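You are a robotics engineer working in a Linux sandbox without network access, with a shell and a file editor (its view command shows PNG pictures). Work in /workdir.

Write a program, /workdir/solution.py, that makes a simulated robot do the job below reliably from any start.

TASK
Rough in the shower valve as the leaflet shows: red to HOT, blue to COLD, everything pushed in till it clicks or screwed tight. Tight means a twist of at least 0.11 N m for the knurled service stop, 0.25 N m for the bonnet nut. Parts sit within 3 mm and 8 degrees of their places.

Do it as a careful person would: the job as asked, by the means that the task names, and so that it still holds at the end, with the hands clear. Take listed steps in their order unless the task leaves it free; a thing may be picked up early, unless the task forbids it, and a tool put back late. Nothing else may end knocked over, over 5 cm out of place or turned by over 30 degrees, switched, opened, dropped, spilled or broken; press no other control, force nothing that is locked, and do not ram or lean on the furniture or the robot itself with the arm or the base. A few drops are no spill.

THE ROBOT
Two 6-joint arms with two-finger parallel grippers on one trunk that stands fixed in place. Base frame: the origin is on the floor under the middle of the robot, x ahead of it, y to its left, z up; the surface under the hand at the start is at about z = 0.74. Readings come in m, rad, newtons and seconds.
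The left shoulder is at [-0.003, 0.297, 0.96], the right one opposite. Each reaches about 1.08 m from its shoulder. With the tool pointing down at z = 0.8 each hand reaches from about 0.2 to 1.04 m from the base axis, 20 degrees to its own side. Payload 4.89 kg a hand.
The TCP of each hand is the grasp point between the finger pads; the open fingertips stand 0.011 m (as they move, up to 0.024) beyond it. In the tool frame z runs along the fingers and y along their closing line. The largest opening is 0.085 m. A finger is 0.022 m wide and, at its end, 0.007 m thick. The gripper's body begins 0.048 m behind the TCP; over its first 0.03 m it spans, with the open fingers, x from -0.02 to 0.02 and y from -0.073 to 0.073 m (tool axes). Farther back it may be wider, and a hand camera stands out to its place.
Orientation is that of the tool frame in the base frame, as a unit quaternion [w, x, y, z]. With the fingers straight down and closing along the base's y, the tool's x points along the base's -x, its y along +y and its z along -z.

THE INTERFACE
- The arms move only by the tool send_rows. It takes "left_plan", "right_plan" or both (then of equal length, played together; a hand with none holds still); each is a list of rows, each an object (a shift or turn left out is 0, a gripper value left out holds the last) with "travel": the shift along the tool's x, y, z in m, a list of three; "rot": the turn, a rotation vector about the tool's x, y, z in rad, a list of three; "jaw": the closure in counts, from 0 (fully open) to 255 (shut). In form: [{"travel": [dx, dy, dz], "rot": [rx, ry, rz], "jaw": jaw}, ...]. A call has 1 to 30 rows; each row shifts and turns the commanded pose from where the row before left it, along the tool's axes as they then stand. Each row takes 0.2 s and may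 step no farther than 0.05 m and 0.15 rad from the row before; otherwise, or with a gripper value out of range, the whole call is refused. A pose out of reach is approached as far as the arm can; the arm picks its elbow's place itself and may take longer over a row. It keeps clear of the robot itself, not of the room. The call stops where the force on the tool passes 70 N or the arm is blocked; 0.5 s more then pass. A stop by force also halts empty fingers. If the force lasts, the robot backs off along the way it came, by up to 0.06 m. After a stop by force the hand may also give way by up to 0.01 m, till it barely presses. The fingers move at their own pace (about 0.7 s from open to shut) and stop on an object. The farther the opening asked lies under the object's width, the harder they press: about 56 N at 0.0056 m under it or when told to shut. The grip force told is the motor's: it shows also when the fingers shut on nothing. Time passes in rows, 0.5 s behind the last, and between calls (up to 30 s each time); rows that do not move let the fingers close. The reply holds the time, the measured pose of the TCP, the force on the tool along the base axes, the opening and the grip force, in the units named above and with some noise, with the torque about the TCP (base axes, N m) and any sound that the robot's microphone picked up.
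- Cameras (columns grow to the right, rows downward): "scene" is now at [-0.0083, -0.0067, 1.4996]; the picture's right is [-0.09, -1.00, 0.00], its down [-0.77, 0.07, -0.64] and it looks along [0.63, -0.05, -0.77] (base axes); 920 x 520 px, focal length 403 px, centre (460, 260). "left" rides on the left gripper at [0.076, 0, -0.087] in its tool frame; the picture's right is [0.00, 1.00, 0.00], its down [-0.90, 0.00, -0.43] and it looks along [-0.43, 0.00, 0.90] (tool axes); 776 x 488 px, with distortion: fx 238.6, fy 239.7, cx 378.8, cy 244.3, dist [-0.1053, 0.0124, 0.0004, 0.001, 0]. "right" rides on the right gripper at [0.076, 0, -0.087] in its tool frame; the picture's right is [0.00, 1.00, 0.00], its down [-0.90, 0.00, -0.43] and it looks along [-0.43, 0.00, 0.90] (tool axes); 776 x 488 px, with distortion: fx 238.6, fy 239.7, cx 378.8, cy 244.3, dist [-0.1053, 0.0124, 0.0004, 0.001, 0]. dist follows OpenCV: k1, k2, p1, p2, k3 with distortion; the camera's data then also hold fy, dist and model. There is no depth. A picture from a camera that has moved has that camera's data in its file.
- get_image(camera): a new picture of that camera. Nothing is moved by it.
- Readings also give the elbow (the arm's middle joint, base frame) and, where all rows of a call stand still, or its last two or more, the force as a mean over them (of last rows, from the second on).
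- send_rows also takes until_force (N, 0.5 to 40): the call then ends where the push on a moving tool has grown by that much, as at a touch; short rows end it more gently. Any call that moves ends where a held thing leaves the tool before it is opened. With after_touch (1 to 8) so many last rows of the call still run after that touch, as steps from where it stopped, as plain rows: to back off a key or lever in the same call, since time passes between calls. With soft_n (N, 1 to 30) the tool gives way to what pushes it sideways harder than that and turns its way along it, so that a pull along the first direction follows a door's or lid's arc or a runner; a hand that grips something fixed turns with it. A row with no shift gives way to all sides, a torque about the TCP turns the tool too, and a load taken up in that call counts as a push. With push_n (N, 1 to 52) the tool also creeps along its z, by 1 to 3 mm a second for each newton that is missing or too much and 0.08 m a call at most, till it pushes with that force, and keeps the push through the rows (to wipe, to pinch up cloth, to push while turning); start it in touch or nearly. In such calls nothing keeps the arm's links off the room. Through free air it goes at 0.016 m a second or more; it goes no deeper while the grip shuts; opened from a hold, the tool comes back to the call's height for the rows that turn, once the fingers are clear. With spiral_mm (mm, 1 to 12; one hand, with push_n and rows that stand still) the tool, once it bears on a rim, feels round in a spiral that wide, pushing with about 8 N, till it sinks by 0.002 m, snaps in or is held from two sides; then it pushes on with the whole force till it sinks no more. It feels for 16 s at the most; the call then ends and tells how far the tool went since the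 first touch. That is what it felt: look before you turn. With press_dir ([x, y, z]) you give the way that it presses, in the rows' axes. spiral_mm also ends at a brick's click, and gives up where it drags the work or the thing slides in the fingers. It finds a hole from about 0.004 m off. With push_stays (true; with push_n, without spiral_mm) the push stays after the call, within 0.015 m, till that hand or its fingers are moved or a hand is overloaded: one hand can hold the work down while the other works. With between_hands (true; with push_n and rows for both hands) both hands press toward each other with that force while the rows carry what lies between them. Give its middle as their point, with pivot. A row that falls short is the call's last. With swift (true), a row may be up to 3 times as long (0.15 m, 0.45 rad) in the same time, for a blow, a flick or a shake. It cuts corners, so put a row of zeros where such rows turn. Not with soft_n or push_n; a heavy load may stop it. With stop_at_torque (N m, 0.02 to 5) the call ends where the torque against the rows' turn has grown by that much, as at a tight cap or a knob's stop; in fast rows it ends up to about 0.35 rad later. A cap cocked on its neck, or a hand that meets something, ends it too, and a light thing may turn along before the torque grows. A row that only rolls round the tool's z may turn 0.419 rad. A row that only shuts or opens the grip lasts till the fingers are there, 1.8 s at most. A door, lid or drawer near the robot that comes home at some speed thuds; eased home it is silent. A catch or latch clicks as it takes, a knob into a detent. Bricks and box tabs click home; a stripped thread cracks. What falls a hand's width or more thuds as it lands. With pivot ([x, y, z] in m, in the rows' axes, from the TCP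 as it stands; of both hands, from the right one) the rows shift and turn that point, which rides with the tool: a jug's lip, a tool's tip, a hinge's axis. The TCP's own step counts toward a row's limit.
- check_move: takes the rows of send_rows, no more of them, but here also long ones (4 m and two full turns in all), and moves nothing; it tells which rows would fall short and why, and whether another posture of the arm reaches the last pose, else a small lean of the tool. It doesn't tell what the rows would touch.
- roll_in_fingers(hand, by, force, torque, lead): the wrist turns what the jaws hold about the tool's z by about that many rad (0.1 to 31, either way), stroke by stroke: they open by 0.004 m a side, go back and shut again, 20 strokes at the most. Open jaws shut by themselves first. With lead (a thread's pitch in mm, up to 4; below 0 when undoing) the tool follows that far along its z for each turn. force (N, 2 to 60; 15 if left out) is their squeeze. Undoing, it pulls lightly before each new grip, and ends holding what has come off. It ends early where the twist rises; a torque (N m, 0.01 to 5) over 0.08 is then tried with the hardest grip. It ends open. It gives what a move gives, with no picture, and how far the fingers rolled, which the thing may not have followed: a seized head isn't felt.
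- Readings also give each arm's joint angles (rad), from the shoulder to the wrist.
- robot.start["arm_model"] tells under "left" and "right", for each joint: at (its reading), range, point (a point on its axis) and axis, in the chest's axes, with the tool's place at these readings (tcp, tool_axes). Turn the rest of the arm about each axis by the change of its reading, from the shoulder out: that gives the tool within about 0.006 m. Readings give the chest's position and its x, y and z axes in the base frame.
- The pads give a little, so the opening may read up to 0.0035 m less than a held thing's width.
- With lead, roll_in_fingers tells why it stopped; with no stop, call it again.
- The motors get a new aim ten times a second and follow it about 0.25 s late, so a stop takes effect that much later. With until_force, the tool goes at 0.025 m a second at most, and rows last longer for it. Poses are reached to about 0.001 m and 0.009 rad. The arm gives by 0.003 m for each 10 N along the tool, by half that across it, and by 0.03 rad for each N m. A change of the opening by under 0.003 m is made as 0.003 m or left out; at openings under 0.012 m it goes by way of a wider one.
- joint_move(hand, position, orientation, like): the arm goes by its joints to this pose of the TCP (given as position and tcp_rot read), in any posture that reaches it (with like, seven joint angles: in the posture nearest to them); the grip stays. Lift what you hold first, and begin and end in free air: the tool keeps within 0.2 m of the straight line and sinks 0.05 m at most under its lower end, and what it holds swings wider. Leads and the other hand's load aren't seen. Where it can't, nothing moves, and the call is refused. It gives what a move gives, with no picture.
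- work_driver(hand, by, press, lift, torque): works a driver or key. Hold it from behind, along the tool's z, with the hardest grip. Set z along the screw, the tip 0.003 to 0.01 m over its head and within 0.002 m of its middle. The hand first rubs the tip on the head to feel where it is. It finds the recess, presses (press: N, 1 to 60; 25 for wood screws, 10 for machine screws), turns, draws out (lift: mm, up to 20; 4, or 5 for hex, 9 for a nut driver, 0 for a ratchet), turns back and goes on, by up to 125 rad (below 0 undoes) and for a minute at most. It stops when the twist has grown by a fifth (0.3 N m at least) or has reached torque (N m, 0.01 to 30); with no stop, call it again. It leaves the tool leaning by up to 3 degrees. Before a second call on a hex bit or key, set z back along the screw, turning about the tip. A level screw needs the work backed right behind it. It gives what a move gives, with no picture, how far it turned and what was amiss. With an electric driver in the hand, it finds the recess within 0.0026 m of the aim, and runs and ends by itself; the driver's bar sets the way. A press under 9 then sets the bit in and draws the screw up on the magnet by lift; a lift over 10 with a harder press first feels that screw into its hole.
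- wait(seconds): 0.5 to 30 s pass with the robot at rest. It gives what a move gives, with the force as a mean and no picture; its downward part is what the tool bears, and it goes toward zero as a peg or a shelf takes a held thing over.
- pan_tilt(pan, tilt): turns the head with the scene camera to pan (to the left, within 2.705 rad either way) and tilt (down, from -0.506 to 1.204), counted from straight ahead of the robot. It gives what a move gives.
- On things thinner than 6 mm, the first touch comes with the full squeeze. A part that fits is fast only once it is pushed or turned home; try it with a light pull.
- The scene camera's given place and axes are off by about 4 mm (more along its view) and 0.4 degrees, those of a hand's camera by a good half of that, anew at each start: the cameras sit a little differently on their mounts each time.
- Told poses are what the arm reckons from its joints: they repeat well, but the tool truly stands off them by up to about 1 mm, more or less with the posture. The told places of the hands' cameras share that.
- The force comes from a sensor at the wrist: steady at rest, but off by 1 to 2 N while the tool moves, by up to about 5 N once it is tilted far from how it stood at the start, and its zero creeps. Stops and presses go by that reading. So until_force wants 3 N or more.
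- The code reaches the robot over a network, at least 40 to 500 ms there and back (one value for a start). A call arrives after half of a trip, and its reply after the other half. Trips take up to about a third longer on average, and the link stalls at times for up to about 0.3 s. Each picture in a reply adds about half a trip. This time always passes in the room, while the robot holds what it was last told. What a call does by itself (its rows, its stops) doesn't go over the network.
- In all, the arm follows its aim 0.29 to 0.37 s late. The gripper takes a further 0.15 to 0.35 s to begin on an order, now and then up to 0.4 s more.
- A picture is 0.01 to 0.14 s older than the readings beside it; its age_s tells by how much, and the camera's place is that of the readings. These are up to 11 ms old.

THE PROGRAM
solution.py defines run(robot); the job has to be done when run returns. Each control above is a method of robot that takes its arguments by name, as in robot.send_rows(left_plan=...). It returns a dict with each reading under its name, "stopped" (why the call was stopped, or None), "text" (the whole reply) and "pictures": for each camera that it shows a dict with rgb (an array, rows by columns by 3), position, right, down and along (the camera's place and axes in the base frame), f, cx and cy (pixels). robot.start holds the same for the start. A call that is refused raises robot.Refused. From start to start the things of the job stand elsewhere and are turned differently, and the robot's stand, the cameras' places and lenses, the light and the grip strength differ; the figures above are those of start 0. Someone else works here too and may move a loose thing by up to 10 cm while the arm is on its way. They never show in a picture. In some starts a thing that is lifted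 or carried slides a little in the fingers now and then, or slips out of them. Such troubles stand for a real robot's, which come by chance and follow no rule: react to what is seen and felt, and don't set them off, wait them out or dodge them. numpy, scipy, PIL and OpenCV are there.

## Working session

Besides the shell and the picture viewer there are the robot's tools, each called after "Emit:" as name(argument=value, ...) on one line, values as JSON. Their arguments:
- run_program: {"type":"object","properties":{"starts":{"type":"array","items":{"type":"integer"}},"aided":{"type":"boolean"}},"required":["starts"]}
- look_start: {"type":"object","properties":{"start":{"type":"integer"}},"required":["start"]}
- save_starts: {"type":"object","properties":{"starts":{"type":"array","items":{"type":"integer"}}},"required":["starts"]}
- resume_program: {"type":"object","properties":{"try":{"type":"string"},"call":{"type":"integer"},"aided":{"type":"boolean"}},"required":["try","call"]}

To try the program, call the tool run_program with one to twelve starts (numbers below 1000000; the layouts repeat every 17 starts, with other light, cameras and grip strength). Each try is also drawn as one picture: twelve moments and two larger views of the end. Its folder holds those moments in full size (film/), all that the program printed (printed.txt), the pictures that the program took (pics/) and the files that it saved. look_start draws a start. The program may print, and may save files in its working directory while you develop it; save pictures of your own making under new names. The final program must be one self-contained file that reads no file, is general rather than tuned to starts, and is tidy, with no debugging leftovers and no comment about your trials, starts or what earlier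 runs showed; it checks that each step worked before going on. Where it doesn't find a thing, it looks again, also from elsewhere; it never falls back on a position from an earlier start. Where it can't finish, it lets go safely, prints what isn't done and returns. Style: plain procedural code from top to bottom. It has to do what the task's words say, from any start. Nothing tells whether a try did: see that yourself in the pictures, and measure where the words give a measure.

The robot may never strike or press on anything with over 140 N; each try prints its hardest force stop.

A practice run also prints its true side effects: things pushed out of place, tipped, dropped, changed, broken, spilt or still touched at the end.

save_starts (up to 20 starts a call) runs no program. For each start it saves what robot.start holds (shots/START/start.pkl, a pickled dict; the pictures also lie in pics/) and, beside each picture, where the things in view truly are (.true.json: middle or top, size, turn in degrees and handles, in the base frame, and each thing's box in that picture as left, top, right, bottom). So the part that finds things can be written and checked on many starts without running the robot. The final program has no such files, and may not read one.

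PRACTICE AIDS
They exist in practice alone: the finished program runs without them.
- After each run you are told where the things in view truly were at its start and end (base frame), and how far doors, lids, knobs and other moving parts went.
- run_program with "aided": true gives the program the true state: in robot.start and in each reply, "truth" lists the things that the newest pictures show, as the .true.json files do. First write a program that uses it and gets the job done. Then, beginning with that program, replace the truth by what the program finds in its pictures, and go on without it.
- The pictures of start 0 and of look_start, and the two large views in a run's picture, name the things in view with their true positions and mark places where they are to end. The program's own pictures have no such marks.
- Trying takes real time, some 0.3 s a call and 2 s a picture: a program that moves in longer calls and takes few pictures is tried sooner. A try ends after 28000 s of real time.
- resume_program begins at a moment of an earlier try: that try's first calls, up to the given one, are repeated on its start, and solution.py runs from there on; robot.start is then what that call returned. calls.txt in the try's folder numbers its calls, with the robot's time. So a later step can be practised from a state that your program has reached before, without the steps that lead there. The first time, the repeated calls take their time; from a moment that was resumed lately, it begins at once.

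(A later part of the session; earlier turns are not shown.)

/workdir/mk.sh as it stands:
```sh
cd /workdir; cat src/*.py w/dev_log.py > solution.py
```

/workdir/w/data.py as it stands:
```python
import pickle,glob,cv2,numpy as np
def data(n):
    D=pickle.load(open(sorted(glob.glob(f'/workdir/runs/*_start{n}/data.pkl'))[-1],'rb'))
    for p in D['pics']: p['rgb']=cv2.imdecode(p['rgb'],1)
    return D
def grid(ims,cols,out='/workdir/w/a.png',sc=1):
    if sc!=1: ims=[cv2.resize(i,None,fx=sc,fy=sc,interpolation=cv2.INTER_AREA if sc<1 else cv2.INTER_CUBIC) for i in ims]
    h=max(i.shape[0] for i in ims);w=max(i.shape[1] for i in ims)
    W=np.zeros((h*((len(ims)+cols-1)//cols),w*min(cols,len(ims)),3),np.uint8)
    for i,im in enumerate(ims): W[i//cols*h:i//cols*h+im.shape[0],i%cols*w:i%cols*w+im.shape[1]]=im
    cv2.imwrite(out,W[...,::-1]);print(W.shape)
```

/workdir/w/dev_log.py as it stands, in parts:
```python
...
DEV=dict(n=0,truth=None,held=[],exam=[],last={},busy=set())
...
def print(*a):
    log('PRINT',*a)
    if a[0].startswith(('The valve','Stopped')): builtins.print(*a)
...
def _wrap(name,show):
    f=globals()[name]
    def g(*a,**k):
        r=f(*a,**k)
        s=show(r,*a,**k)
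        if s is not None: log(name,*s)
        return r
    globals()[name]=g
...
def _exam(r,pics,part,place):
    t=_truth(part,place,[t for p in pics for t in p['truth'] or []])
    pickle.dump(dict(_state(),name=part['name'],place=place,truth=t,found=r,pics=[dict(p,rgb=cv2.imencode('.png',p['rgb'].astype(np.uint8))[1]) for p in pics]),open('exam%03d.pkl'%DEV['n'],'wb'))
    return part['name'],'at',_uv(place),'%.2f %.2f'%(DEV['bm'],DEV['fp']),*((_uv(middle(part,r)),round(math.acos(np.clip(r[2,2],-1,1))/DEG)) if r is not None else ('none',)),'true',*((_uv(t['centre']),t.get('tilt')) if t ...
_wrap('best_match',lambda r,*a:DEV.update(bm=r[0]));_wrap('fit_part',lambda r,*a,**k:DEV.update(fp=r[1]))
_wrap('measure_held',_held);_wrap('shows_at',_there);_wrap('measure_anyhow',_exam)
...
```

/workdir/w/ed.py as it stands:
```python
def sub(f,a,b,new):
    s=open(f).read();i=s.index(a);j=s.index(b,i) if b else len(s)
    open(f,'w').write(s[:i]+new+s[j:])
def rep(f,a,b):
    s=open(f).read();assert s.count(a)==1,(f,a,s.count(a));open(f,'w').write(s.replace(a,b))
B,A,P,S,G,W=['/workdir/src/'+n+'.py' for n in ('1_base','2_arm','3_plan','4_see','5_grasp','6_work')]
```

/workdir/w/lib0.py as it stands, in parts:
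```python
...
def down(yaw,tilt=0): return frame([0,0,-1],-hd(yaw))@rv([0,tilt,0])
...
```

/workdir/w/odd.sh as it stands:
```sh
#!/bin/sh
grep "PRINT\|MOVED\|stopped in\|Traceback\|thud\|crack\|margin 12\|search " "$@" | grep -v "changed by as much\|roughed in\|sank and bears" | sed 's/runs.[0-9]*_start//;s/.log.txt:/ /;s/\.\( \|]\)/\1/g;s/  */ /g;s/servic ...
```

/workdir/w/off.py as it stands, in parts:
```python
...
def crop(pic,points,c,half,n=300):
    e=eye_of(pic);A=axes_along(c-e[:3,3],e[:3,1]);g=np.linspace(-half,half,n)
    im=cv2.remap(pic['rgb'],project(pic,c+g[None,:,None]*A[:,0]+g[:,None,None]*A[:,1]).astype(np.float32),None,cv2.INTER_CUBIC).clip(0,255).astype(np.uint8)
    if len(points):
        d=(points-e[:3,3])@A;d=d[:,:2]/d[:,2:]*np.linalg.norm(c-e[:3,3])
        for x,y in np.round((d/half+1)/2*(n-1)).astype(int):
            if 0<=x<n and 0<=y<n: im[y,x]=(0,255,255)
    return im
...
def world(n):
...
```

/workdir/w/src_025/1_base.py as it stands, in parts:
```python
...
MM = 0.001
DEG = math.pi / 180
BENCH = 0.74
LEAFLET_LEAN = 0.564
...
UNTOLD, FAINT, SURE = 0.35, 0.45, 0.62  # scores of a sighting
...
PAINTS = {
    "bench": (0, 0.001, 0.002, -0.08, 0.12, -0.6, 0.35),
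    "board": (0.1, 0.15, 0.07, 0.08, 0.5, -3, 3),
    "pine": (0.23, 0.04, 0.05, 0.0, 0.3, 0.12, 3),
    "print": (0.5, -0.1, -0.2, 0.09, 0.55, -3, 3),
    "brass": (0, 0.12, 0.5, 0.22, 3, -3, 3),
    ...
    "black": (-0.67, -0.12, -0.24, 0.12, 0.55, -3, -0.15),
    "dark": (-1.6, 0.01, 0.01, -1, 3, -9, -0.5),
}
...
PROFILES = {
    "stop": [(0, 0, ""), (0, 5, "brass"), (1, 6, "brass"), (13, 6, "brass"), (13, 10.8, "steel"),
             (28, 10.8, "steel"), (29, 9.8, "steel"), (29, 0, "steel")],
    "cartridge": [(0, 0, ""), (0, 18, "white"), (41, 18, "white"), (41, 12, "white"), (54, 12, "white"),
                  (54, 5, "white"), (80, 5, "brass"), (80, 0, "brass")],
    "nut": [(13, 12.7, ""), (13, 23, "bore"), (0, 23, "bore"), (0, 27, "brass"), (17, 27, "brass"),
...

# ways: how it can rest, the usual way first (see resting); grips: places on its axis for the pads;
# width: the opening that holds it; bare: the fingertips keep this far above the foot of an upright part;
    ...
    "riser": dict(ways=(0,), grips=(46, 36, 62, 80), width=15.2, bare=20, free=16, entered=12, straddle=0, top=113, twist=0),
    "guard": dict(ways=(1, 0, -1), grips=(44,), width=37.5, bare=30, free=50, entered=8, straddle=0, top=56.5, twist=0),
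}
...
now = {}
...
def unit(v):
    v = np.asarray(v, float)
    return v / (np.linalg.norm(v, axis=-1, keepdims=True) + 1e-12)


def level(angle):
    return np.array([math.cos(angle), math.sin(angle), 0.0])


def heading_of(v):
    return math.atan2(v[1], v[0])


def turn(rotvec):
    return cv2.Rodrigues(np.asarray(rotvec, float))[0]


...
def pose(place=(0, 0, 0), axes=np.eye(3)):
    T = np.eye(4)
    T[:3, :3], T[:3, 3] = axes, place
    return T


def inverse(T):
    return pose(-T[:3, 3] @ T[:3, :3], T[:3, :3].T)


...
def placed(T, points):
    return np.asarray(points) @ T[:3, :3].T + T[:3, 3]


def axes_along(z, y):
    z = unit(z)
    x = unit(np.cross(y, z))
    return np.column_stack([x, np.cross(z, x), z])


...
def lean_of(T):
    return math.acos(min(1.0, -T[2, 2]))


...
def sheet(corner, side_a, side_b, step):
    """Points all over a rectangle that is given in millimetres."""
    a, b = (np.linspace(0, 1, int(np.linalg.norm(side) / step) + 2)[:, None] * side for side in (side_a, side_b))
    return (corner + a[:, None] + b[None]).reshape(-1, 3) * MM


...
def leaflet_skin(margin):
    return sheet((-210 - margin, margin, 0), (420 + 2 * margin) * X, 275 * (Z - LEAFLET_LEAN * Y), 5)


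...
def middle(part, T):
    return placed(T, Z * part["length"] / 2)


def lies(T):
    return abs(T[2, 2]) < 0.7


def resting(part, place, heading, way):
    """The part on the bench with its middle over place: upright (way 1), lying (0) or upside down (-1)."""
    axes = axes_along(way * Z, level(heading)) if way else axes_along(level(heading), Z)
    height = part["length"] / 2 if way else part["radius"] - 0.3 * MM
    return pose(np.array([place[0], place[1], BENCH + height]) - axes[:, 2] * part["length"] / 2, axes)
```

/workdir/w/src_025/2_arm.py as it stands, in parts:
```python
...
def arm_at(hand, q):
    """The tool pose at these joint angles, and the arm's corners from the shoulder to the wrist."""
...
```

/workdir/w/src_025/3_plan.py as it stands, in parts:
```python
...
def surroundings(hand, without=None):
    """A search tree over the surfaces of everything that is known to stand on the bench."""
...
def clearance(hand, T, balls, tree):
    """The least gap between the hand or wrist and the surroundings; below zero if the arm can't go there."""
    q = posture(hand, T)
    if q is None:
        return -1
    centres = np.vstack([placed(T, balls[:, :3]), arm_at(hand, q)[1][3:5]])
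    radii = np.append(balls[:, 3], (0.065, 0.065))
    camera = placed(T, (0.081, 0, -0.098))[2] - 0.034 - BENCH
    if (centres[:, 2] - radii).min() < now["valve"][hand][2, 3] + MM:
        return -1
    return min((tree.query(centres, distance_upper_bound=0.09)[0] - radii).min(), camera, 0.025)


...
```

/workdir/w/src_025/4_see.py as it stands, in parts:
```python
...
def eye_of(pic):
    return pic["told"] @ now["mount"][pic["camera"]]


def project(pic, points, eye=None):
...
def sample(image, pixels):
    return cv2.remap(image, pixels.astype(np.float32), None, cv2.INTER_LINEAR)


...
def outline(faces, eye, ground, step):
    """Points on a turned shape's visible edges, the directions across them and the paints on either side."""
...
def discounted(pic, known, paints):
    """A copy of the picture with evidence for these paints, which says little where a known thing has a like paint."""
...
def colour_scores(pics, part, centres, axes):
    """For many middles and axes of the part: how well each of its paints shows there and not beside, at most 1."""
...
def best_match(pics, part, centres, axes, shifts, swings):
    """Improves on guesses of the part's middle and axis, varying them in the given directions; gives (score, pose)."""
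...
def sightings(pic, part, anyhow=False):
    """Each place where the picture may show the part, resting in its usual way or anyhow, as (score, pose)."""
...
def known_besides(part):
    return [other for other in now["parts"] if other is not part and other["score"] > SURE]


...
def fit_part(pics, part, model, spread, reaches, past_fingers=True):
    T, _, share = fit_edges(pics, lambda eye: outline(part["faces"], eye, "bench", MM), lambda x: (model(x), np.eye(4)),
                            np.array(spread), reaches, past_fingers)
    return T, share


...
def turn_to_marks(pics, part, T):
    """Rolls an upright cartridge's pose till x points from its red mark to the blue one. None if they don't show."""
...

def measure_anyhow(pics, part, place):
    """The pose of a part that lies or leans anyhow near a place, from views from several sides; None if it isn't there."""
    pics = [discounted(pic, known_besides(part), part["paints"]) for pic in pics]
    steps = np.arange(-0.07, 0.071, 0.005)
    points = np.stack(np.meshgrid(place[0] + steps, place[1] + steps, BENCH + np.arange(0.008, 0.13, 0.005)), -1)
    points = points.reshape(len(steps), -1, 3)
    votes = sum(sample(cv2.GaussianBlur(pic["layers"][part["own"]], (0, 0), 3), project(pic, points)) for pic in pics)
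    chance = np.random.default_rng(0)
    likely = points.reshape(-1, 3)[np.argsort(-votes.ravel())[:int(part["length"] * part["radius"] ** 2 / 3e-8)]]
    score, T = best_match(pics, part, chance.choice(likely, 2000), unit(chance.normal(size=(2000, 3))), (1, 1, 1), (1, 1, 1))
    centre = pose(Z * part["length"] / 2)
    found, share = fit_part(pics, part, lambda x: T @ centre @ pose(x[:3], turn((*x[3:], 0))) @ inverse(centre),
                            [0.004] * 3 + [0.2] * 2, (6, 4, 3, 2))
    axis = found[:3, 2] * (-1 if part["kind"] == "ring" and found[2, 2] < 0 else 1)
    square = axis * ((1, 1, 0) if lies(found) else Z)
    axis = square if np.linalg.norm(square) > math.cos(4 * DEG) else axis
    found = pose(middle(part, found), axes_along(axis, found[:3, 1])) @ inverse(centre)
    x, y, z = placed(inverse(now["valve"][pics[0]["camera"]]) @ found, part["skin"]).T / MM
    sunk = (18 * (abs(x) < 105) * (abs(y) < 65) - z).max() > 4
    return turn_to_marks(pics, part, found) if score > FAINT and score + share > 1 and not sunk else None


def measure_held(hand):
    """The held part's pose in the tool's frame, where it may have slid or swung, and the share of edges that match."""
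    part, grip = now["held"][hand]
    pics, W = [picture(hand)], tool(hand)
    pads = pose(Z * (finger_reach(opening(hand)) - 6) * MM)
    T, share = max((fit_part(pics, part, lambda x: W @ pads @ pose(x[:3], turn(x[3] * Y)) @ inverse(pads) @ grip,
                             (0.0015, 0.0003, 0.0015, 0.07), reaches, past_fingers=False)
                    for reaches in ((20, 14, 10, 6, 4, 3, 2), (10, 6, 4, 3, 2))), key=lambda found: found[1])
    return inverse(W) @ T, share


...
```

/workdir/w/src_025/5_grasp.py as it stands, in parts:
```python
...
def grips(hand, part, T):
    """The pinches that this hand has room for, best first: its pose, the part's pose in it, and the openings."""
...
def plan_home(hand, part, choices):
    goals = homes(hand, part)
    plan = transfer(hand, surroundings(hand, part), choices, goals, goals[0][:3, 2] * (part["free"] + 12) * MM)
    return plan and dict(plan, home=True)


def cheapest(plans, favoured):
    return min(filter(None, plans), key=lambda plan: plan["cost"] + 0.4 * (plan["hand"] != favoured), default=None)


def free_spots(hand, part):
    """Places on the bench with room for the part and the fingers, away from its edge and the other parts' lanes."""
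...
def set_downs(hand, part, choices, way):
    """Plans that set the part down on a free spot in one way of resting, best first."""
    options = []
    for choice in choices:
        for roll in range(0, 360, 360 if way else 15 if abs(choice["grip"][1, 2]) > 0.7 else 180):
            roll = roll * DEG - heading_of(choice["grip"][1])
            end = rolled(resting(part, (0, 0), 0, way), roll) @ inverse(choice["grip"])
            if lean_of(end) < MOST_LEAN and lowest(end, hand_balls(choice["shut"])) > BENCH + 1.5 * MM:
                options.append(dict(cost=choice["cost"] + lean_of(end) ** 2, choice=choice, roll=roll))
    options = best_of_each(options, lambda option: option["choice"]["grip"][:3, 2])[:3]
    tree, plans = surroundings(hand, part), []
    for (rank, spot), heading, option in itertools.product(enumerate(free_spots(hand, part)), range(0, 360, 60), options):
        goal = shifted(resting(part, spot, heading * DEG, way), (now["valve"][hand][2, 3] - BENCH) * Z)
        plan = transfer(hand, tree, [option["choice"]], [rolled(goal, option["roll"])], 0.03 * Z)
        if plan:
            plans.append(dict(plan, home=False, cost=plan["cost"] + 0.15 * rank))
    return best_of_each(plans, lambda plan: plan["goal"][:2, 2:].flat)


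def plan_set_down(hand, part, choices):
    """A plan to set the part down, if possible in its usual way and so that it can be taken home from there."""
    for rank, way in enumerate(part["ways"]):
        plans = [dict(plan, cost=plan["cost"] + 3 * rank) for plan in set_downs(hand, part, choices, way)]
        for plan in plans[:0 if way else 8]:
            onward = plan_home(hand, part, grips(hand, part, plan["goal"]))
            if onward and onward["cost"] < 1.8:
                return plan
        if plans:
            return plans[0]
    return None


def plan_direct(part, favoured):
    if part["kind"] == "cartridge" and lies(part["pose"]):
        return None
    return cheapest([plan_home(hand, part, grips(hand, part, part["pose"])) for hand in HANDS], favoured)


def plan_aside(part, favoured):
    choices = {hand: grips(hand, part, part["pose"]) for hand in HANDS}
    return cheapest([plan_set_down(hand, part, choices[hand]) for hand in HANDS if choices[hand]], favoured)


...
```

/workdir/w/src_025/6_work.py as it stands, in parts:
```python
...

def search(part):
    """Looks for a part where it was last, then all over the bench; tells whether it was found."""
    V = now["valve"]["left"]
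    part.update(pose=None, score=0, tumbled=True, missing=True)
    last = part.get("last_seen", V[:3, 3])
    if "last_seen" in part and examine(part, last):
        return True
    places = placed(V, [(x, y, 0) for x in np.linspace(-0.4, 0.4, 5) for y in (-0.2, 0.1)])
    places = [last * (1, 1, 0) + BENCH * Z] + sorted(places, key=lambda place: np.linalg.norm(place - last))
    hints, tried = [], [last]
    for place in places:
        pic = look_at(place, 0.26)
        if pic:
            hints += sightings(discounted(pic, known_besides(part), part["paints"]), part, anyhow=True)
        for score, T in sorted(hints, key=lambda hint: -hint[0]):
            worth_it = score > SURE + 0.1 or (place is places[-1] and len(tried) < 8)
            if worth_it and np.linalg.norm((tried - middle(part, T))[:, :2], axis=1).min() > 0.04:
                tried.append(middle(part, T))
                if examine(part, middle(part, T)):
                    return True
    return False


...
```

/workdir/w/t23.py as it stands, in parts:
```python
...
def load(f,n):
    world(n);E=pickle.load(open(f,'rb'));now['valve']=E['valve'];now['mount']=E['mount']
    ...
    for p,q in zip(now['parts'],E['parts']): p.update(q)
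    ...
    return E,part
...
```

```bash
cd /workdir && python - <<'E'
exec(open('w/ed.py').read())
sub(B,'def resting(','','''def resting(part, place, heading, way):
    """The part on the bench with its middle over place; way is its axis' rise: 1 upright, 0 lying, -1 upside down."""
    flat = math.sqrt(1 - way ** 2)
    axes = axes_along(way * Z + flat * level(heading), Z if flat else level(heading))
    height = way * part["length"] / 2 + max((r - 0.3) * flat - s * way for s, r, _ in PROFILES[part["kind"]]) * MM
    return pose(np.array([place[0], place[1], BENCH + height]) - axes[:, 2] * part["length"] / 2, axes)
''')
rep(B,'"guard": dict(ways=(1, 0, -1), grips','"guard": dict(ways=(1, 0.85, -0.44), grips')
rep(B,'# ways: how it can rest, the usual way first','# ways: how it can be set down, the usual way first')
rep(B,'''    return sheet((-210 - margin, margin, 0), (420 + 2 * margin) * X, 275 * (Z - LEAFLET_LEAN * Y), 5)
''','''    """Points over the leaflet's face and the prop behind it, margin millimetres farther out."""
    left, across = (-210 - margin) * X, (420 + 2 * margin) * X
    return np.vstack([sheet(left + margin * Y, across, 275 * (Z - LEAFLET_LEAN * Y), 5),
                      sheet(left - (195 + margin) * Y, across, 275 * Z + 40 * Y, 10)])
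''')
rep(G,'''range(0, 360, 360 if way else 15 if''','''range(0, 360, 360 if abs(way) == 1 else 15 if''')
sub(G,'def plan_set_down(','def plan_direct(','''def onward_cost(hand, part, T):
    """What the next move from T would cost, if the part lies there: onto its foot if it should stand, else home."""
    if not lies(T):
        return 0
    choices = grips(hand, part, T)
    if part["ways"][0] == 1:
        plans = [plan for way in part["ways"] if way > 0 for plan in set_downs(hand, part, choices, way)]
    else:
        plans = [plan_home(hand, part, choices)]
    return min((plan["cost"] for plan in plans if plan), default=6)


def plan_set_down(hand, part, choices):
    """A plan to set the part down, if possible in its usual way and so that it is easy to go on from there."""
    plans = []
    for rank, way in enumerate(part["ways"]):
        for plan in set_downs(hand, part, choices, way):
            excess = max(0, onward_cost(hand, part, plan["goal"]) - 1.8)
            plans.append(dict(plan, cost=plan["cost"] + 3 * rank + excess))
            if not excess:
                break
        if plans:
            break
    return cheapest(plans, hand)


''')
rep(G,'''    tree, plans = surroundings(hand, part), []
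    for (rank, spot), heading, option in itertools.product(enumerate(free_spots(hand, part)), range(0, 360, 60), options):
''','''    tree, spots, plans = surroundings(hand, part), options and free_spots(hand, part), []
    for (rank, spot), heading, option in itertools.product(enumerate(spots), range(0, 360, 60), options):
''')
rep(S,''' - z).max() > 4
''',''' - z).max() > (8 if part["kind"] == "cartridge" else 4)
''')
rep(P,'''    centres = np.vstack([placed(T, balls[:, :3]), arm_at(hand, q)[1][3:5]])
    radii = np.append(balls[:, 3], (0.065, 0.065))
''','''    elbow, end, wrist = arm_at(hand, q)[1][2:5]
    centres = np.vstack([placed(T, balls[:, :3]), wrist, np.linspace(end, elbow, 4, endpoint=False)])
    radii = np.append(balls[:, 3], (0.065, 0.065, 0.055, 0.055, 0.055))
''')
rep(P,'"""The least gap between the hand or wrist and','"""The least gap between the hand or forearm and')
rep(W,'''def search(part):
''','''def in_the_open(place):
    """Whether a place lies on this job's part of the bench, and not behind the leaflet."""
    x, y, _ = placed(inverse(now["valve"]["left"]), place)
    along, before, _ = placed(inverse(now["things"]["leaflet"][0]), place)
    return abs(x) < 0.48 and -0.36 < y < 0.21 and (before > 0 or abs(along) > 0.22)


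def search(part):
''')
rep(W,'''            hints += sightings(discounted(pic, known_besides(part), part["paints"]), part, anyhow=True)
''','''            hints += [(score, T) for score, T in sightings(discounted(pic, known_besides(part), part["paints"]), part, True)
                      if in_the_open(middle(part, T))]
''')
E
cd w; cat > t32.py <<'E'
from t23 import *
# tone statistics on the guard and round it
import matplotlib
rows=[]
for f in sorted(glob.glob('../runs/02[05]_*/exam*.pkl')):
    E=pickle.load(open(f,'rb'))
    if 'guard' not in E['name'] or not E['truth']: continue
    d=np.linalg.norm((E['truth']['centre']-E['place'])[:2])
    if d<0.1: print(f[8:],round(d/MM),E['truth']['tilt'],E['found'] is not None,end=' | ')
E
sed -i '/matplotlib/d' t32.py; python t32.py
```

```text
020_start17/exam1313.pkl 30 0 True | 020_start28/exam819.pkl 2 0 True | 020_start30/exam728.pkl 57 0 True | 025_start35/exam761.pkl 99 116 True | 025_start35/exam784.pkl 6 116 False | 025_start35/exam860.pkl 6 116 False | 025_start35/exam901.pkl 6 116 False | 025_start36/exam1037.pkl 5 116 True | 025_start36/exam1060.pkl 9 116 False | 025_start36/exam877.pkl 7 117 True | 025_start36/exam898.pkl 6 116 True | 025_start36/exam917.pkl 5 116 False | 025_start36/exam996.pkl 5 116 False | 025_start37/exam1046.pkl 21 116 False | 025_start37/exam1140.pkl 21 116 False | 025_start39/exam1093.pkl 37 116 True | 025_start39/exam1114.pkl 4 116 False | 025_start39/exam779.pkl 32 116 False | 025_start39/exam800.pkl 33 116 False | 025_start39/exam866.pkl 32 116 True | 025_start39/exam888.pkl 6 116 False | 025_start39/exam994.pkl 6 116 False | 025_start40/exam1201.pkl 1 0 True | 025_start43/exam1252.pkl 26 0 True | 
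```

```bash
cd /workdir/w && cat > t33.py <<'E'
from t23 import *
import off
ev=off.evidence
def mk(L,S):
    def e(pic,paint):
        v=ev(pic,paint)
        if paint!='black' or L is None: return v
        light,r,y=np.moveaxis(pic['tones'],-1,0)
        st=(r*-0.12+y*-0.24)/0.268
        return np.maximum(v,np.clip(0.5+np.minimum((L-light)/0.2,(st-S)/0.06),0,1))
    return e
fs='020_start17/exam1313 025_start35/exam761 025_start35/exam784 025_start36/exam1060 025_start36/exam877 025_start36/exam917 025_start36/exam996 025_start37/exam1046 025_start39/exam1114 025_start39/exam779 025_start39/exam888 025_start43/exam1252'.split()
bm=off.best_match;fp=off.fit_part;R={}
def b(*a): r=bm(*a);R['s']=r[0];return r
def f_(*a): r=fp(*a);R['h']=r[1];R['T']=r[0];return r
off.best_match=b;off.fit_part=f_
ims=[]
for f in fs:
    E,part=load('../runs/'+f+'.pkl',17+int(f[9:11])%17);c=np.array(E['truth']['centre']);o=[]
    for L,S,Bq in eval(sys.argv[1]):
        PAINTS['black']=PAINTS['black'][:6]+(Bq,)
        for p in E['pics']: p.pop('black',None)
        off.evidence=mk(L,S);measure_anyhow(E['pics'],part,E['place'])
        o.append('%.2f %.2f %2d %3d |'%(R['s'],R['h'],np.linalg.norm(middle(part,R['T'])-c)/MM,math.acos(R['T'][2,2])/DEG))
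    q=discounted(E['pics'][0],known_besides(part),part['paints'])
    ims+=[crop(q,[],c,0.11,150),crop(dict(q,rgb=np.dstack([q['layers']['black']*255]*3)),[],c,0.11,150)]
    print(f[9:],*o,flush=True)
grid(ims,8)
E
python t33.py "[(None,0,-0.15),(-0.5,0.02,-0.15),(-0.8,-0.03,0),(-0.5,0.02,0.1)]"
```

```text
17/exam1313 0.98 0.93  0   0 | 0.99 0.93  0   0 | 0.98 0.94  0   0 | 0.99 0.94  0   0 |
35/exam761 0.63 0.90  0 116 | 0.66 0.12 23  81 | 0.69 0.12 24  78 | 0.69 0.12 25  75 |
35/exam784 0.52 0.12 52 101 | 0.73 0.91  0 116 | 0.92 0.91  0 116 | 0.88 0.91  0 116 |
36/exam1060 0.57 0.14 17  85 | 0.79 0.89  1 116 | 0.91 0.90  1 116 | 0.89 0.90  1 116 |
36/exam877 0.88 0.79  1 117 | 0.95 0.79  1 117 | 0.94 0.79  1 117 | 0.98 0.79  1 117 |
36/exam917 0.57 0.24  6 102 | 0.77 0.91  0 116 | 0.89 0.91  0 116 | 0.86 0.91  0 116 |
36/exam996 0.56 0.13 34 148 | 0.76 0.86  0 115 | 0.77 0.19 19  26 | 0.84 0.86  0 115 |
37/exam1046 0.54 0.15 17  78 | 0.74 0.93  0 116 | 0.78 0.15 27  31 | 0.81 0.63  0 115 |
39/exam1114 0.67 0.27  5 110 | 0.77 0.17 15 113 | 0.94 0.94  0 116 | 0.88 0.94  0 116 |
39/exam779 0.71 0.20  4 101 | 0.84 0.92  1 116 | 0.89 0.92  1 116 | 0.90 0.92  1 116 |
39/exam888 0.65 0.15 22  83 | 0.75 0.16 19  96 | 0.93 0.95  0 115 | 0.87 0.95  0 115 |
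43/exam1252 0.85 0.90  0   0 | 0.93 0.90  0   0 | 0.97 0.90  0   0 | 0.96 0.90  0   0 |
(450, 1200, 3)
```

View /workdir/w/a.png

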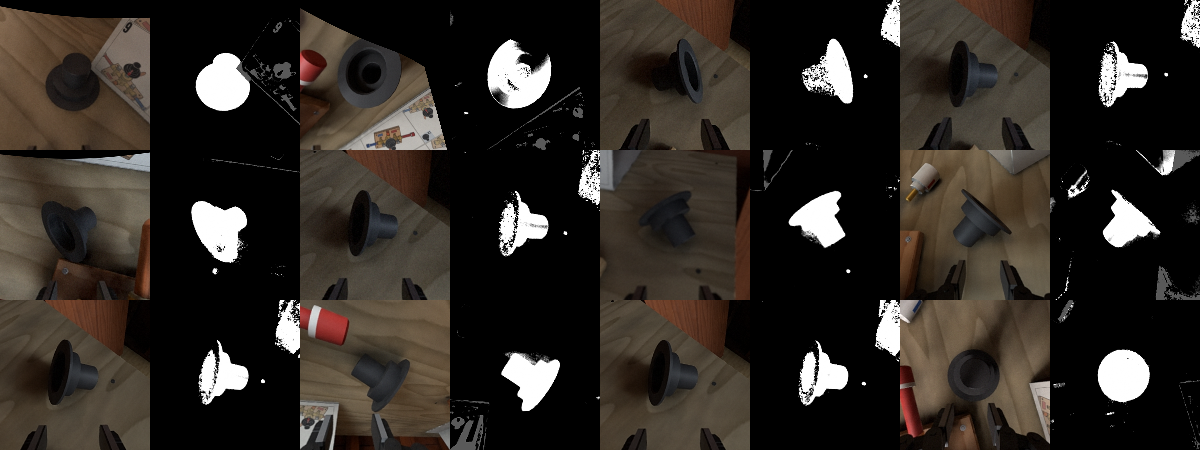

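```bash
cd /workdir && python - <<'E'
exec(open('w/ed.py').read())
rep(B,'''    "dark": (''','''    "shade": (-1.2, -0.12, -0.24, -0.01, 0.55, -9, -0.65),
    "dark": (''')
sub(S,'def measure_anyhow(','def measure_held(','''def fit_anyhow(pics, part, centres, chance):
    """The pose that fits best with its middle near one of the centres; gives its score, its share of edges and the pose."""
    score, T = best_match(pics, part, centres, unit(chance.normal(size=centres.shape)), (1, 1, 1), (1, 1, 1))
    centre = pose(Z * part["length"] / 2)
    found, share = fit_part(pics, part, lambda x: T @ centre @ pose(x[:3], turn((*x[3:], 0))) @ inverse(centre),
                            [0.004] * 3 + [0.2] * 2, (6, 4, 3, 2))
    axis = found[:3, 2] * (-1 if part["kind"] == "ring" and found[2, 2] < 0 else 1)
    square = axis * ((1, 1, 0) if lies(found) else Z)
    axis = square if np.linalg.norm(square) > math.cos(4 * DEG) else axis
    return score, share, pose(middle(part, found), axes_along(axis, found[:3, 1])) @ inverse(centre)


def measure_anyhow(pics, part, place):
    """The pose of a part that lies or leans anyhow near a place, from views from several sides; None if it isn't there."""
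    pics = [discounted(pic, known_besides(part), part["paints"] + ["steel", "shade"]) for pic in pics]
    for pic in pics:
        pic["layers"]["black"] = np.maximum(pic["layers"]["steel"], pic["layers"]["shade"])
    steps = np.arange(-0.07, 0.071, 0.005)
    points = np.stack(np.meshgrid(place[0] + steps, place[1] + steps, BENCH + np.arange(0.008, 0.13, 0.005)), -1)
    points = points.reshape(len(steps), -1, 3)
    votes = sum(sample(cv2.GaussianBlur(pic["layers"][part["own"]], (0, 0), 3), project(pic, points)) for pic in pics)
    likely = points.reshape(-1, 3)[np.argsort(-votes.ravel())[:int(part["length"] * part["radius"] ** 2 / 3e-8)]]
    chance = np.random.default_rng(0)
    centres, fits = chance.choice(likely, 2000), []
    for _ in range(3):
        fits.append(fit_anyhow(pics, part, centres, chance))
        score, share, T = max(fits, key=lambda fit: fit[0] + fit[1])
        centres = middle(part, T) + 0.3 * part["radius"] * chance.normal(size=centres.shape)
    x, y, z = placed(inverse(now["valve"][pics[0]["camera"]]) @ T, part["skin"]).T / MM
    sunk = (18 * (abs(x) < 105) * (abs(y) < 65) - z).max() > (8 if part["kind"] == "cartridge" else 4)
    return turn_to_marks(pics, part, T) if score > FAINT and score + share > 1 and share > 0.3 and not sunk else None


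''')
E
cd w; cat > t34.py <<'E'
from t23 import *
import off
from multiprocessing import Pool
fa=off.fit_anyhow;R=[]
def f_(*a): r=fa(*a);R.append(r);return r
off.fit_anyhow=f_
def one(f):
    n=int(f.split('start')[1].split('/')[0]);E=pickle.load(open(f,'rb'))
    if 'block' not in E['things'] or (n==37 and int(f[-7:-4])>450): return None
    near=E['truth'] and np.linalg.norm(E['truth']['centre']-E['place'])<0.11
    if not near and hash(int(f[-7:-4]))%3: return None
    E,part=load(f,17+n%17);R.clear();t=time.time()
    T=measure_anyhow(E['pics'],part,E['place']);s,h,_=max(R,key=lambda r:r[0]+r[1])
    err=None if T is None or not E['truth'] else (round(np.linalg.norm(middle(part,T)-E['truth']['centre'])/MM),round(math.acos(np.clip(T[2,2],-1,1))/DEG),E['truth']['tilt'])
    return f[8:11],n,f[-8:-4],part['kind'],bool(near),E['found'] is not None,T is not None,round(float(s),2),round(float(h),2),err,round(time.time()-t)
if __name__=='__main__':
    with Pool(2) as p:
        for r in p.imap(one,sorted(glob.glob('../runs/025_*/exam*.pkl'))):
            if r: print(*r,flush=True)
E
ls ../runs/025_*/exam*.pkl | wc -l; timeout 570 python t34.py > t34.txt; wc -l t34.txt; awk '$5=="True" && $7=="True"' t34.txt | wc -l; awk '$5!=$7' t34.txt;  echo; awk '$7=="True"' t34.txt | tr -d '(),' | awk '$10>2 || ($11-$12)^2>25 || $9<0.5'; echo; awk '$5=="False"' t34.txt | sort -k8 -n | tail -4
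```

```text
258
164 t34.txt
127
025 35 m333 nut False True True 0.96 0.84 None 2
025 36 m762 plug True False False 0.21 0.13 None 3
025 37 m109 stop True False False 0.46 0.27 None 3
025 39 m236 cartridge True False False 0.55 0.27 None 3
025 40 m076 stop True False False 0.52 0.32 None 3

025 35 m333 nut False True True 0.96 0.84 None 2
025 37 m280 cartridge True False True 0.94 0.73 3 90 90 3
025 39 m246 cartridge True True True 0.83 0.69 3 90 90 3
025 43 m218 cartridge True False True 0.75 0.7 3 90 90 3
025 43 m833 ring True True True 0.89 0.82 0 0 180 2
025 43 m862 ring True True True 0.58 0.77 1 0 180 2
025 43 m871 ring True True True 0.58 0.81 1 0 180 2
025 43 m880 ring True False True 0.57 0.78 1 0 180 2
025 43 m911 ring True False True 0.57 0.75 1 5 180 2

025 37 1195 guard False False False 0.55 0.14 None 2
025 37 1186 guard False False False 0.58 0.09 None 2
025 35 m933 guard False False False 0.68 0.14 None 2
025 35 m333 nut False True True 0.96 0.84 None 2
```

```bash
cd /workdir && awk '/INJECT drop bonnet/{f=1} f{print} /FAILED bonnet/{exit}' runs/025_start43/log.txt | grep "PRINT\|pick_up\|look_cl" | sed 's/  */ /g;s/\.\( \|]\)/\1/g' | cut -c1-110 | head -12; awk '/INJECT drop red supply/{f=1} f{print;n++} n>6{exit}' runs/025_start40/log.txt | cut -c1-150; cd w; cat > t21.py <<'E'
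from off import *
import off
cases=[(0,-1),(2,0),(2,0),(3,-1),(3,0),(4,0),(7,-1),(11,-0.44),(11,-0.44)]
for n in map(int,sys.argv[1:]):
  rng=np.random.default_rng(n)
  for i,way in cases:
    D,pics=world(n);V=now['valve']['left'];t=time.time()
    for p in now['parts'][:i]: p.update(pose=V@p['home'],on_valve=True,done=True)
    part=now['parts'][i];spot=rng.choice(free_spots('left',part));h=heading_of(spot)+rng.uniform(-1,1)
    part['pose']=resting(part,spot,h,way);part['tumbled']=True
    o=[]
    for k in range(5):
        part['last_seen']=middle(part,part['pose'])
        pl=plan_direct(part,'left') or plan_aside(part,'left')
        if not pl: o.append('NONE');break
        end=pl['goal']@inverse(pl['grip'])
        o.append('%s %.1f w%d %d/%d %s|'%(pl['hand'][0],pl['cost'],pl['shut'],round(lean_of(pl['tool'])/DEG),round(lean_of(end)/DEG),'HOME' if pl['home'] else round(pl['goal'][2,2],2)))
        if pl['home']: break
        part.update(pose=pl['goal'],tumbled=round(pl['goal'][2,2])!=part['ways'][0])
        if pl['goal'][2,2]>0.7: part['pose']=resting(part,middle(part,part['pose']),0,1)
    print(n,part['kind'],way,*o,round(time.time()-t),flush=True)
E
(timeout 560 python t21.py 26 > a.txt 2>&1 &) ; timeout 560 python t21.py 20 > b.txt 2>&1; sleep 5; cat a.txt b.txt
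```

```text
#559 PRINT bonnet nut: it slipped out of the fingers
#657 PRINT bonnet nut: the bonnet nut is nowhere to be seen
#762 PRINT bonnet nut: the bonnet nut is nowhere to be seen
#771 look_closely bonnet nut 1 [173 -56 8] -1.0 T err [ 0.6 0.3 -0 ]
#771 pick_up left ASIDE [-80 130 27] 0.0 cost 4.9 lean 45/45 w 53.5+12
#795 look_closely bonnet nut 1 [-78 134 27] 0.0 T err [ 0.3 0.5 -0 ]
#795 pick_up left home cost 1.3 lean 45/45 w 53.5+13
#805 PRINT bonnet nut: it has slid in the fingers
#524 INJECT drop red supply tail [127.  82.  55.]
#526     send_rows heard: thud
#527 PRINT red supply tail: it slipped out of the fingers
#538 measure_anyhow red supply tail at [127.  82.  20.] 0.39 0.11 none true [  76.  393. -732.] 90
#576 measure_anyhow red supply tail at [-429. -393.    8.] 0.27 0.09 none true [  76.  393. -732.] 90
#585 measure_anyhow red supply tail at [-506.   27.    8.] 0.23 0.23 none true [  76.  393. -732.] 90
#594 measure_anyhow red supply tail at [-427.  243.    8.] 0.19 0.04 none true [  76.  393. -732.] 90
26 stop -1 l 2.5 w21 45/45 0.0| l 1.4 w21 30/60 HOME| 19
26 cartridge 0 l 4.6 w35 30/30 0.0| l 1.7 w35 30/60 1.0| l 0.0 w23 0/0 HOME| 17
26 cartridge 0 l 2.2 w35 31/60 1.0| l 0.2 w23 15/15 HOME| 2
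26 nut -1 r 5.2 w53 30/60 0.0| l 1.4 w53 30/60 HOME| 17
26 nut 0 l 1.4 w53 30/60 HOME| 3
26 ring 0 l 1.4 w23 30/60 HOME| 2
20 stop -1 l 1.9 w21 45/45 0.0| l 1.3 w21 45/45 HOME| 14
20 cartridge 0 l 2.3 w35 30/60 1.0| l 0.0 w23 0/0 HOME| 4
20 cartridge 0 l 1.9 w35 30/60 1.0| l 0.0 w23 0/0 HOME| 4
20 nut -1 l 4.7 w53 45/45 0.0| l 1.3 w53 45/45 HOME| 19
20 nut 0 l 1.3 w53 45/45 HOME| 2
20 ring 0 l 1.3 w23 45/45 HOME| 1
20 cap -1 l 3.1 w24 45/54 HOME| 8
20 guard -0.44 l 4.2 w37 30/54 0.85| l 0.0 w37 0/0 HOME| 3
20 guard -0.44 l 2.1 w37 55/61 HOME| 1
```

```bash
cd /workdir && sleep 60; tail -3 w/a.txt; awk '/INJECT drop bonnet/{f=1} f{print} /FAILED bonnet/{exit}' runs/025_start43/log.txt | grep "anyhow\|held" | sed 's/  */ /g;s/\.\( \|]\)/\1/g' | cut -c1-110 | head -30; grep "43 .* nut" w/t34.txt; grep -h "PRINT" runs/025_start{35,36,39,40,43}/log.txt | grep -v "slipped out\|nowhere\|Not done" | cut -c1-100
```

```text
26 cap -1 l 2.9 w24 45/55 HOME| 14
26 guard -0.44 NONE 0
26 guard -0.44 NONE 0
#570 measure_anyhow bonnet nut at [117 -49 20] 0.87 0.51 none true [172 -56 8] 180
#581 measure_anyhow bonnet nut at [174 -57 9] 0.83 0.41 none true [172 -56 8] 180
#612 measure_anyhow bonnet nut at [-538 -169 9] 0.20 0.07 none true [172 -56 8] 180
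#621 measure_anyhow bonnet nut at [-164 -101 9] 0.24 0.06 none true [172 -56 8] 180
#630 measure_anyhow bonnet nut at [-416 36 9] 0.19 0.12 none true [172 -56 8] 180
#639 measure_anyhow bonnet nut at [-60 -3 9] 0.54 0.46 none true [172 -56 8] 180
#648 measure_anyhow bonnet nut at [-314 258 9] 0.17 0.14 none true [172 -56 8] 180
#657 measure_anyhow bonnet nut at [ 63 -13 9] 0.52 0.40 none true [172 -56 8] 180
#666 measure_anyhow bonnet nut at [117 -49 20] 0.87 0.47 none true [172 -56 8] 180
#677 measure_anyhow bonnet nut at [174 -56 9] 0.88 0.49 none true [172 -56 8] 180
#714 measure_anyhow bonnet nut at [-164 -95 9] 0.19 0.06 none true [172 -56 8] 180
#724 measure_anyhow bonnet nut at [-517 -151 9] 0.22 0.07 none true [172 -56 8] 180
#733 measure_anyhow bonnet nut at [-68 4 9] 0.55 0.20 none true [172 -56 8] 180
#742 measure_anyhow bonnet nut at [55 -5 9] 0.54 0.38 none true [172 -56 8] 180
#751 measure_anyhow bonnet nut at [-426 35 9] 0.19 0.14 none true [172 -56 8] 180
#762 measure_anyhow bonnet nut at [553 99 9] 0.26 0.09 none true [172 -56 8] 180
#771 measure_anyhow bonnet nut at [117 -49 20] 0.88 0.76 [173 -56 8] 180 true [172 -56 8] 180
#795 measure_anyhow bonnet nut at [-80 130 27] 0.98 0.77 [-78 134 27] 90 true [-78 134 27] 90
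#805 measure_held mid [-3.3 -0.1 1.3] rot -6.2 0.46 true [ 0.2 0.6 -0.1] 180
025 43 m570 nut True False True 0.97 0.85 (1, 180, 180) 2
025 43 m581 nut True False True 0.98 0.76 (1, 180, 180) 2
025 43 m612 nut False False False 0.21 0.06 None 2
025 43 m621 nut False False False 0.26 0.09 None 2
025 43 m630 nut False False False 0.19 0.12 None 2
025 43 m639 nut False False False 0.54 0.73 None 2
025 43 m648 nut False False False 0.17 0.14 None 2
025 43 m657 nut False False False 0.53 0.65 None 2
025 43 m666 nut True False True 0.97 0.76 (1, 180, 180) 2
025 43 m677 nut True False True 0.97 0.82 (1, 180, 180) 2
025 43 m714 nut False False False 0.19 0.06 None 2
025 43 m762 nut False False False 0.25 0.1 None 2
025 43 m771 nut True True True 0.94 0.81 (1, 180, 180) 2
025 43 m795 nut True True True 0.98 0.77 (1, 90, 90) 2
#129 PRINT service stop at COLD: the right hand was stopped on its way
#167 PRINT service stop at HOT: it would not go in
#424 PRINT bonnet nut: the left hand was stopped on its way
#76 PRINT service stop at COLD: the fingers missed it
#381 PRINT bonnet nut: it has slid in the fingers
#191 PRINT service stop at COLD: it is not in the fingers as it should be
#462 PRINT limit ring: the fingers missed it
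#835 PRINT red test cap: it is not home
#866 PRINT red test cap: it is not home
#897 PRINT red test cap: it is not home
#928 PRINT red test cap: it is not home
#958 PRINT red test cap: it is not home
#990 PRINT red test cap: it is not home
#1034 PRINT red test cap: it is not home
#1139 PRINT copper riser: it is not in the fingers as it should be
#805 PRINT bonnet nut: it has slid in the fingers
#854 PRINT limit ring: it is not home
#862 PRINT limit ring: there is no room to grip the limit ring
#871 PRINT limit ring: there is no room to grip the limit ring
```

```bash
cd /workdir && python - <<'E'
exec(open('w/ed.py').read())
sub(S,'def fit_anyhow(','def measure_anyhow(','''def fit_anyhow(pics, part, centre, axis):
    """Fits the part's edges from a guess of its middle and axis; gives the colours' score, the share of edges and the pose."""
    T, back = pose(centre, axes_along(axis, Z if abs(axis[2]) < 0.7 else Y)), pose(-Z * part["length"] / 2)
    found, share = fit_part(pics, part, lambda x: T @ pose(x[:3], turn((*x[3:], 0))) @ back, [0.004] * 3 + [0.2] * 2, (6, 4, 3, 2))
    score = colour_scores(pics, part, centre[None], axis[None])[0]
    axis = found[:3, 2] * (-1 if part["kind"] == "ring" and found[2, 2] < 0 else 1)
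    square = axis * ((1, 1, 0) if lies(found) else Z)
    axis = square if np.linalg.norm(square) > math.cos(4 * DEG) else axis
    return score, share, pose(middle(part, found), axes_along(axis, found[:3, 1])) @ back


''')
rep(S,'''        fits.append(fit_anyhow(pics, part, centres, chance))
''','''        _, T = best_match(pics, part, centres, unit(chance.normal(size=centres.shape)), (1, 1, 1), (1, 1, 1))
        fits += [fit_anyhow(pics, part, middle(part, T), way * T[:3, 2]) for way in (1, -1)]
''')
rep('w/dev_log.py',"'%.2f %.2f'%(DEV['bm'],DEV['fp'])","'%.2f %.2f'%max(DEV['exam'][-6:],key=sum)")
rep('w/dev_log.py',"_wrap('best_match',lambda r,*a:DEV.update(bm=r[0]));_wrap('fit_part',lambda r,*a,**k:DEV.update(fp=r[1]))","_wrap('fit_anyhow',lambda r,*a:DEV['exam'].append(r[:2]))")
E
cd w; python - <<'E'
from t34 import *
for f in ('025_start43/exam795','025_start43/exam570','025_start35/exam333'):
    one('../runs/%s.pkl'%f);print([(round(float(s),2),round(float(h),2),T[:3,2].round(1)) for s,h,T in R[:4]])
E
cd ..; grep -B3 "stopped on its way\|would not go in\|as it should be" runs/025_start{35,36,39,40}/log.txt | sed 's/runs.025_start//;s/.log.txt//;s/  */ /g;s/\.\( \|]\)/\1/g' | cut -c1-190; grep -B2 "nut: it has slid" runs/025_start{36,39}/log.txt | cut -c1-200
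```

```text
[(0.98, 0.77, array([-1., -0.,  0.])), (0.92, 0.68, array([1., 0., 0.])), (0.97, 0.77, array([-1., -0.,  0.])), (0.91, 0.68, array([1., 0., 0.]))]
[(0.87, 0.51, array([-0.6,  0. ,  0.8])), (0.85, 0.63, array([ 0.2, -0. , -1. ])), (0.9, 0.82, array([ 0.,  0., -1.])), (0.83, 0.54, array([-0.3, -0.5,  0.8]))]
[(0.95, 0.84, array([ 0.,  0., -1.])), (0.78, 0.5, array([ 0.1, -0.2,  1. ])), (0.95, 0.84, array([ 0.,  0., -1.])), (0.84, 0.64, array([-0.1,  0. ,  1. ]))]
35-#118 look_closely valve cartridge 1 [-183 22 40] 1.0 T err [ 0.8 1.7 -0.6]
35-#118 pick_up right ASIDE [-319 -28 40] 1.0 cost 0.0 lean 0/0 w 23.5+13
35-#126 INJECT drop valve cartridge [-319 -28 71]
35:#129 PRINT service stop at COLD: the right hand was stopped on its way
--
36-#161 measure_held mid [0.1 0.1 0.3] rot -1.5 0.63 true [ 0.9 0 -0.5] 1
36-#165 send_rows stopped in row 9 (right hand): the force on the tool changed by as much as was asked; the commanded pose now lies on the row's line, as far along as the tool got
36-#166 send_rows the right tool went since the first touch: [-0.0011, 0.0003, -0.0004] | stopped in row 3 (right hand): the force on the tool passed its limit at 70 N (the readings are from
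36:#167 PRINT service stop at HOT: it would not go in
--
36-#413 measure_anyhow bonnet nut at [ 7 -12 9] 0.54 0.52 none true [-137 104 8] 180
36-#423 measure_anyhow bonnet nut at [554 2 9] 0.23 0.07 none true [-137 104 8] 180
36-#424 send_rows stopped in row 3 (left hand): the held thing left the tool; the commanded pose is now the measured one
36:#424 PRINT bonnet nut: the left hand was stopped on its way
--
40-#182 look_closely service stop at COLD 1 [-103 -22 32] -1.0 T err [-0 -0.8 -0.7]
40-#182 pick_up right ASIDE [-320 -171 10] 0.0 cost 2.2 lean 45/45 w 11.5+12
40-#191 send_rows stopped in row 3 (right hand): the held thing left the tool; the commanded pose is now the measured one
40:#191 PRINT service stop at COLD: it is not in the fingers as it should be
--
40-#1126 pick_up left home cost 2.9 lean 17/28 w 15.3+6
40-#1137 measure_held mid [ 0.1 -0.2 0.7] rot 0.7 0.81 true [-0.2 -0.1 0.9] 90
40-#1139 send_rows stopped in row 7 (left hand): the force on the tool changed by as much as was asked; the commanded pose now lies on the row's line, as far along as the tool got
40:#1139 PRINT copper riser: it is not in the fingers as it should be
runs/025_start39/log.txt-#370 pick_up right home cost 1.3 lean 45/45 w 53.5+12
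runs/025_start39/log.txt-#381 measure_held mid [-3.2  0.3  1.2] rot -5.2 0.62 true [ 0.3 -0.2  0.2] 180
runs/025_start39/log.txt:#381 PRINT bonnet nut: it has slid in the fingers
```

```bash
cd /workdir/w; python - <<'E'
from t23 import *
ims=[]
for f in ('025_start43/exam795','025_start43/exam771'):
    E,part=load('../runs/%s.pkl'%f,26);T=E['found'];print(T[:3,2],E['truth'])
    for p in E['pics']:
        e=outline(part['faces'],(inverse(T)@eye_of(p))[:3,3],'bench',2*MM)
        ims.append(crop(p,placed(T,e[:,:3]),middle(part,T),0.045,260))
H=[h for h in pickle.load(open('../runs/025_start43/held.pkl','rb')) if 'nut' in h['name']][0]
im=cv2.imdecode(H['raw']['rgb'],1)[200:460,250:510];ims.insert(4,im);print(H['truth'])
H=[h for h in pickle.load(open('../runs/025_start39/held.pkl','rb')) if 'nut' in h['name']]
ims.append(cv2.imdecode(H[0]['raw']['rgb'],1)[200:460,250:510]);print([h['truth'] for h in H])
grid(ims,5)
E
```

```text
[-1. -0.  0.] {'name': 'bonnet nut', 'centre': [0.589, 0.021, 0.767], 'size': [0.053, 0.053, 0.017], 'yaw': 90.0, 'tilt': 90, 'foot_top_z': [0.738, 0.796]}
[ 0.  0. -1.] {'name': 'bonnet nut', 'centre': [0.9, 0.065, 0.748], 'size': [0.053, 0.053, 0.017], 'yaw': -101.0, 'tilt': 180, 'foot_top_z': [0.74, 0.757]}
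{'name': 'bonnet nut', 'centre': [0.739, -0.018, 0.881], 'size': [0.053, 0.053, 0.017], 'yaw': -123.0, 'tilt': 180, 'foot_top_z': [0.872, 0.889]}
[{'name': 'bonnet nut', 'centre': [0.74, -0.088, 0.88], 'size': [0.053, 0.053, 0.017], 'yaw': 175.0, 'tilt': 180, 'foot_top_z': [0.872, 0.889]}, {'name': 'bonnet nut', 'centre': [0.739, -0.089, 0.88], 'size': [0.053, 0.053, 0.017], 'yaw': -15.0, 'tilt': 0, 'foot_top_z': [0.872, 0.889]}]
(520, 1300, 3)
```

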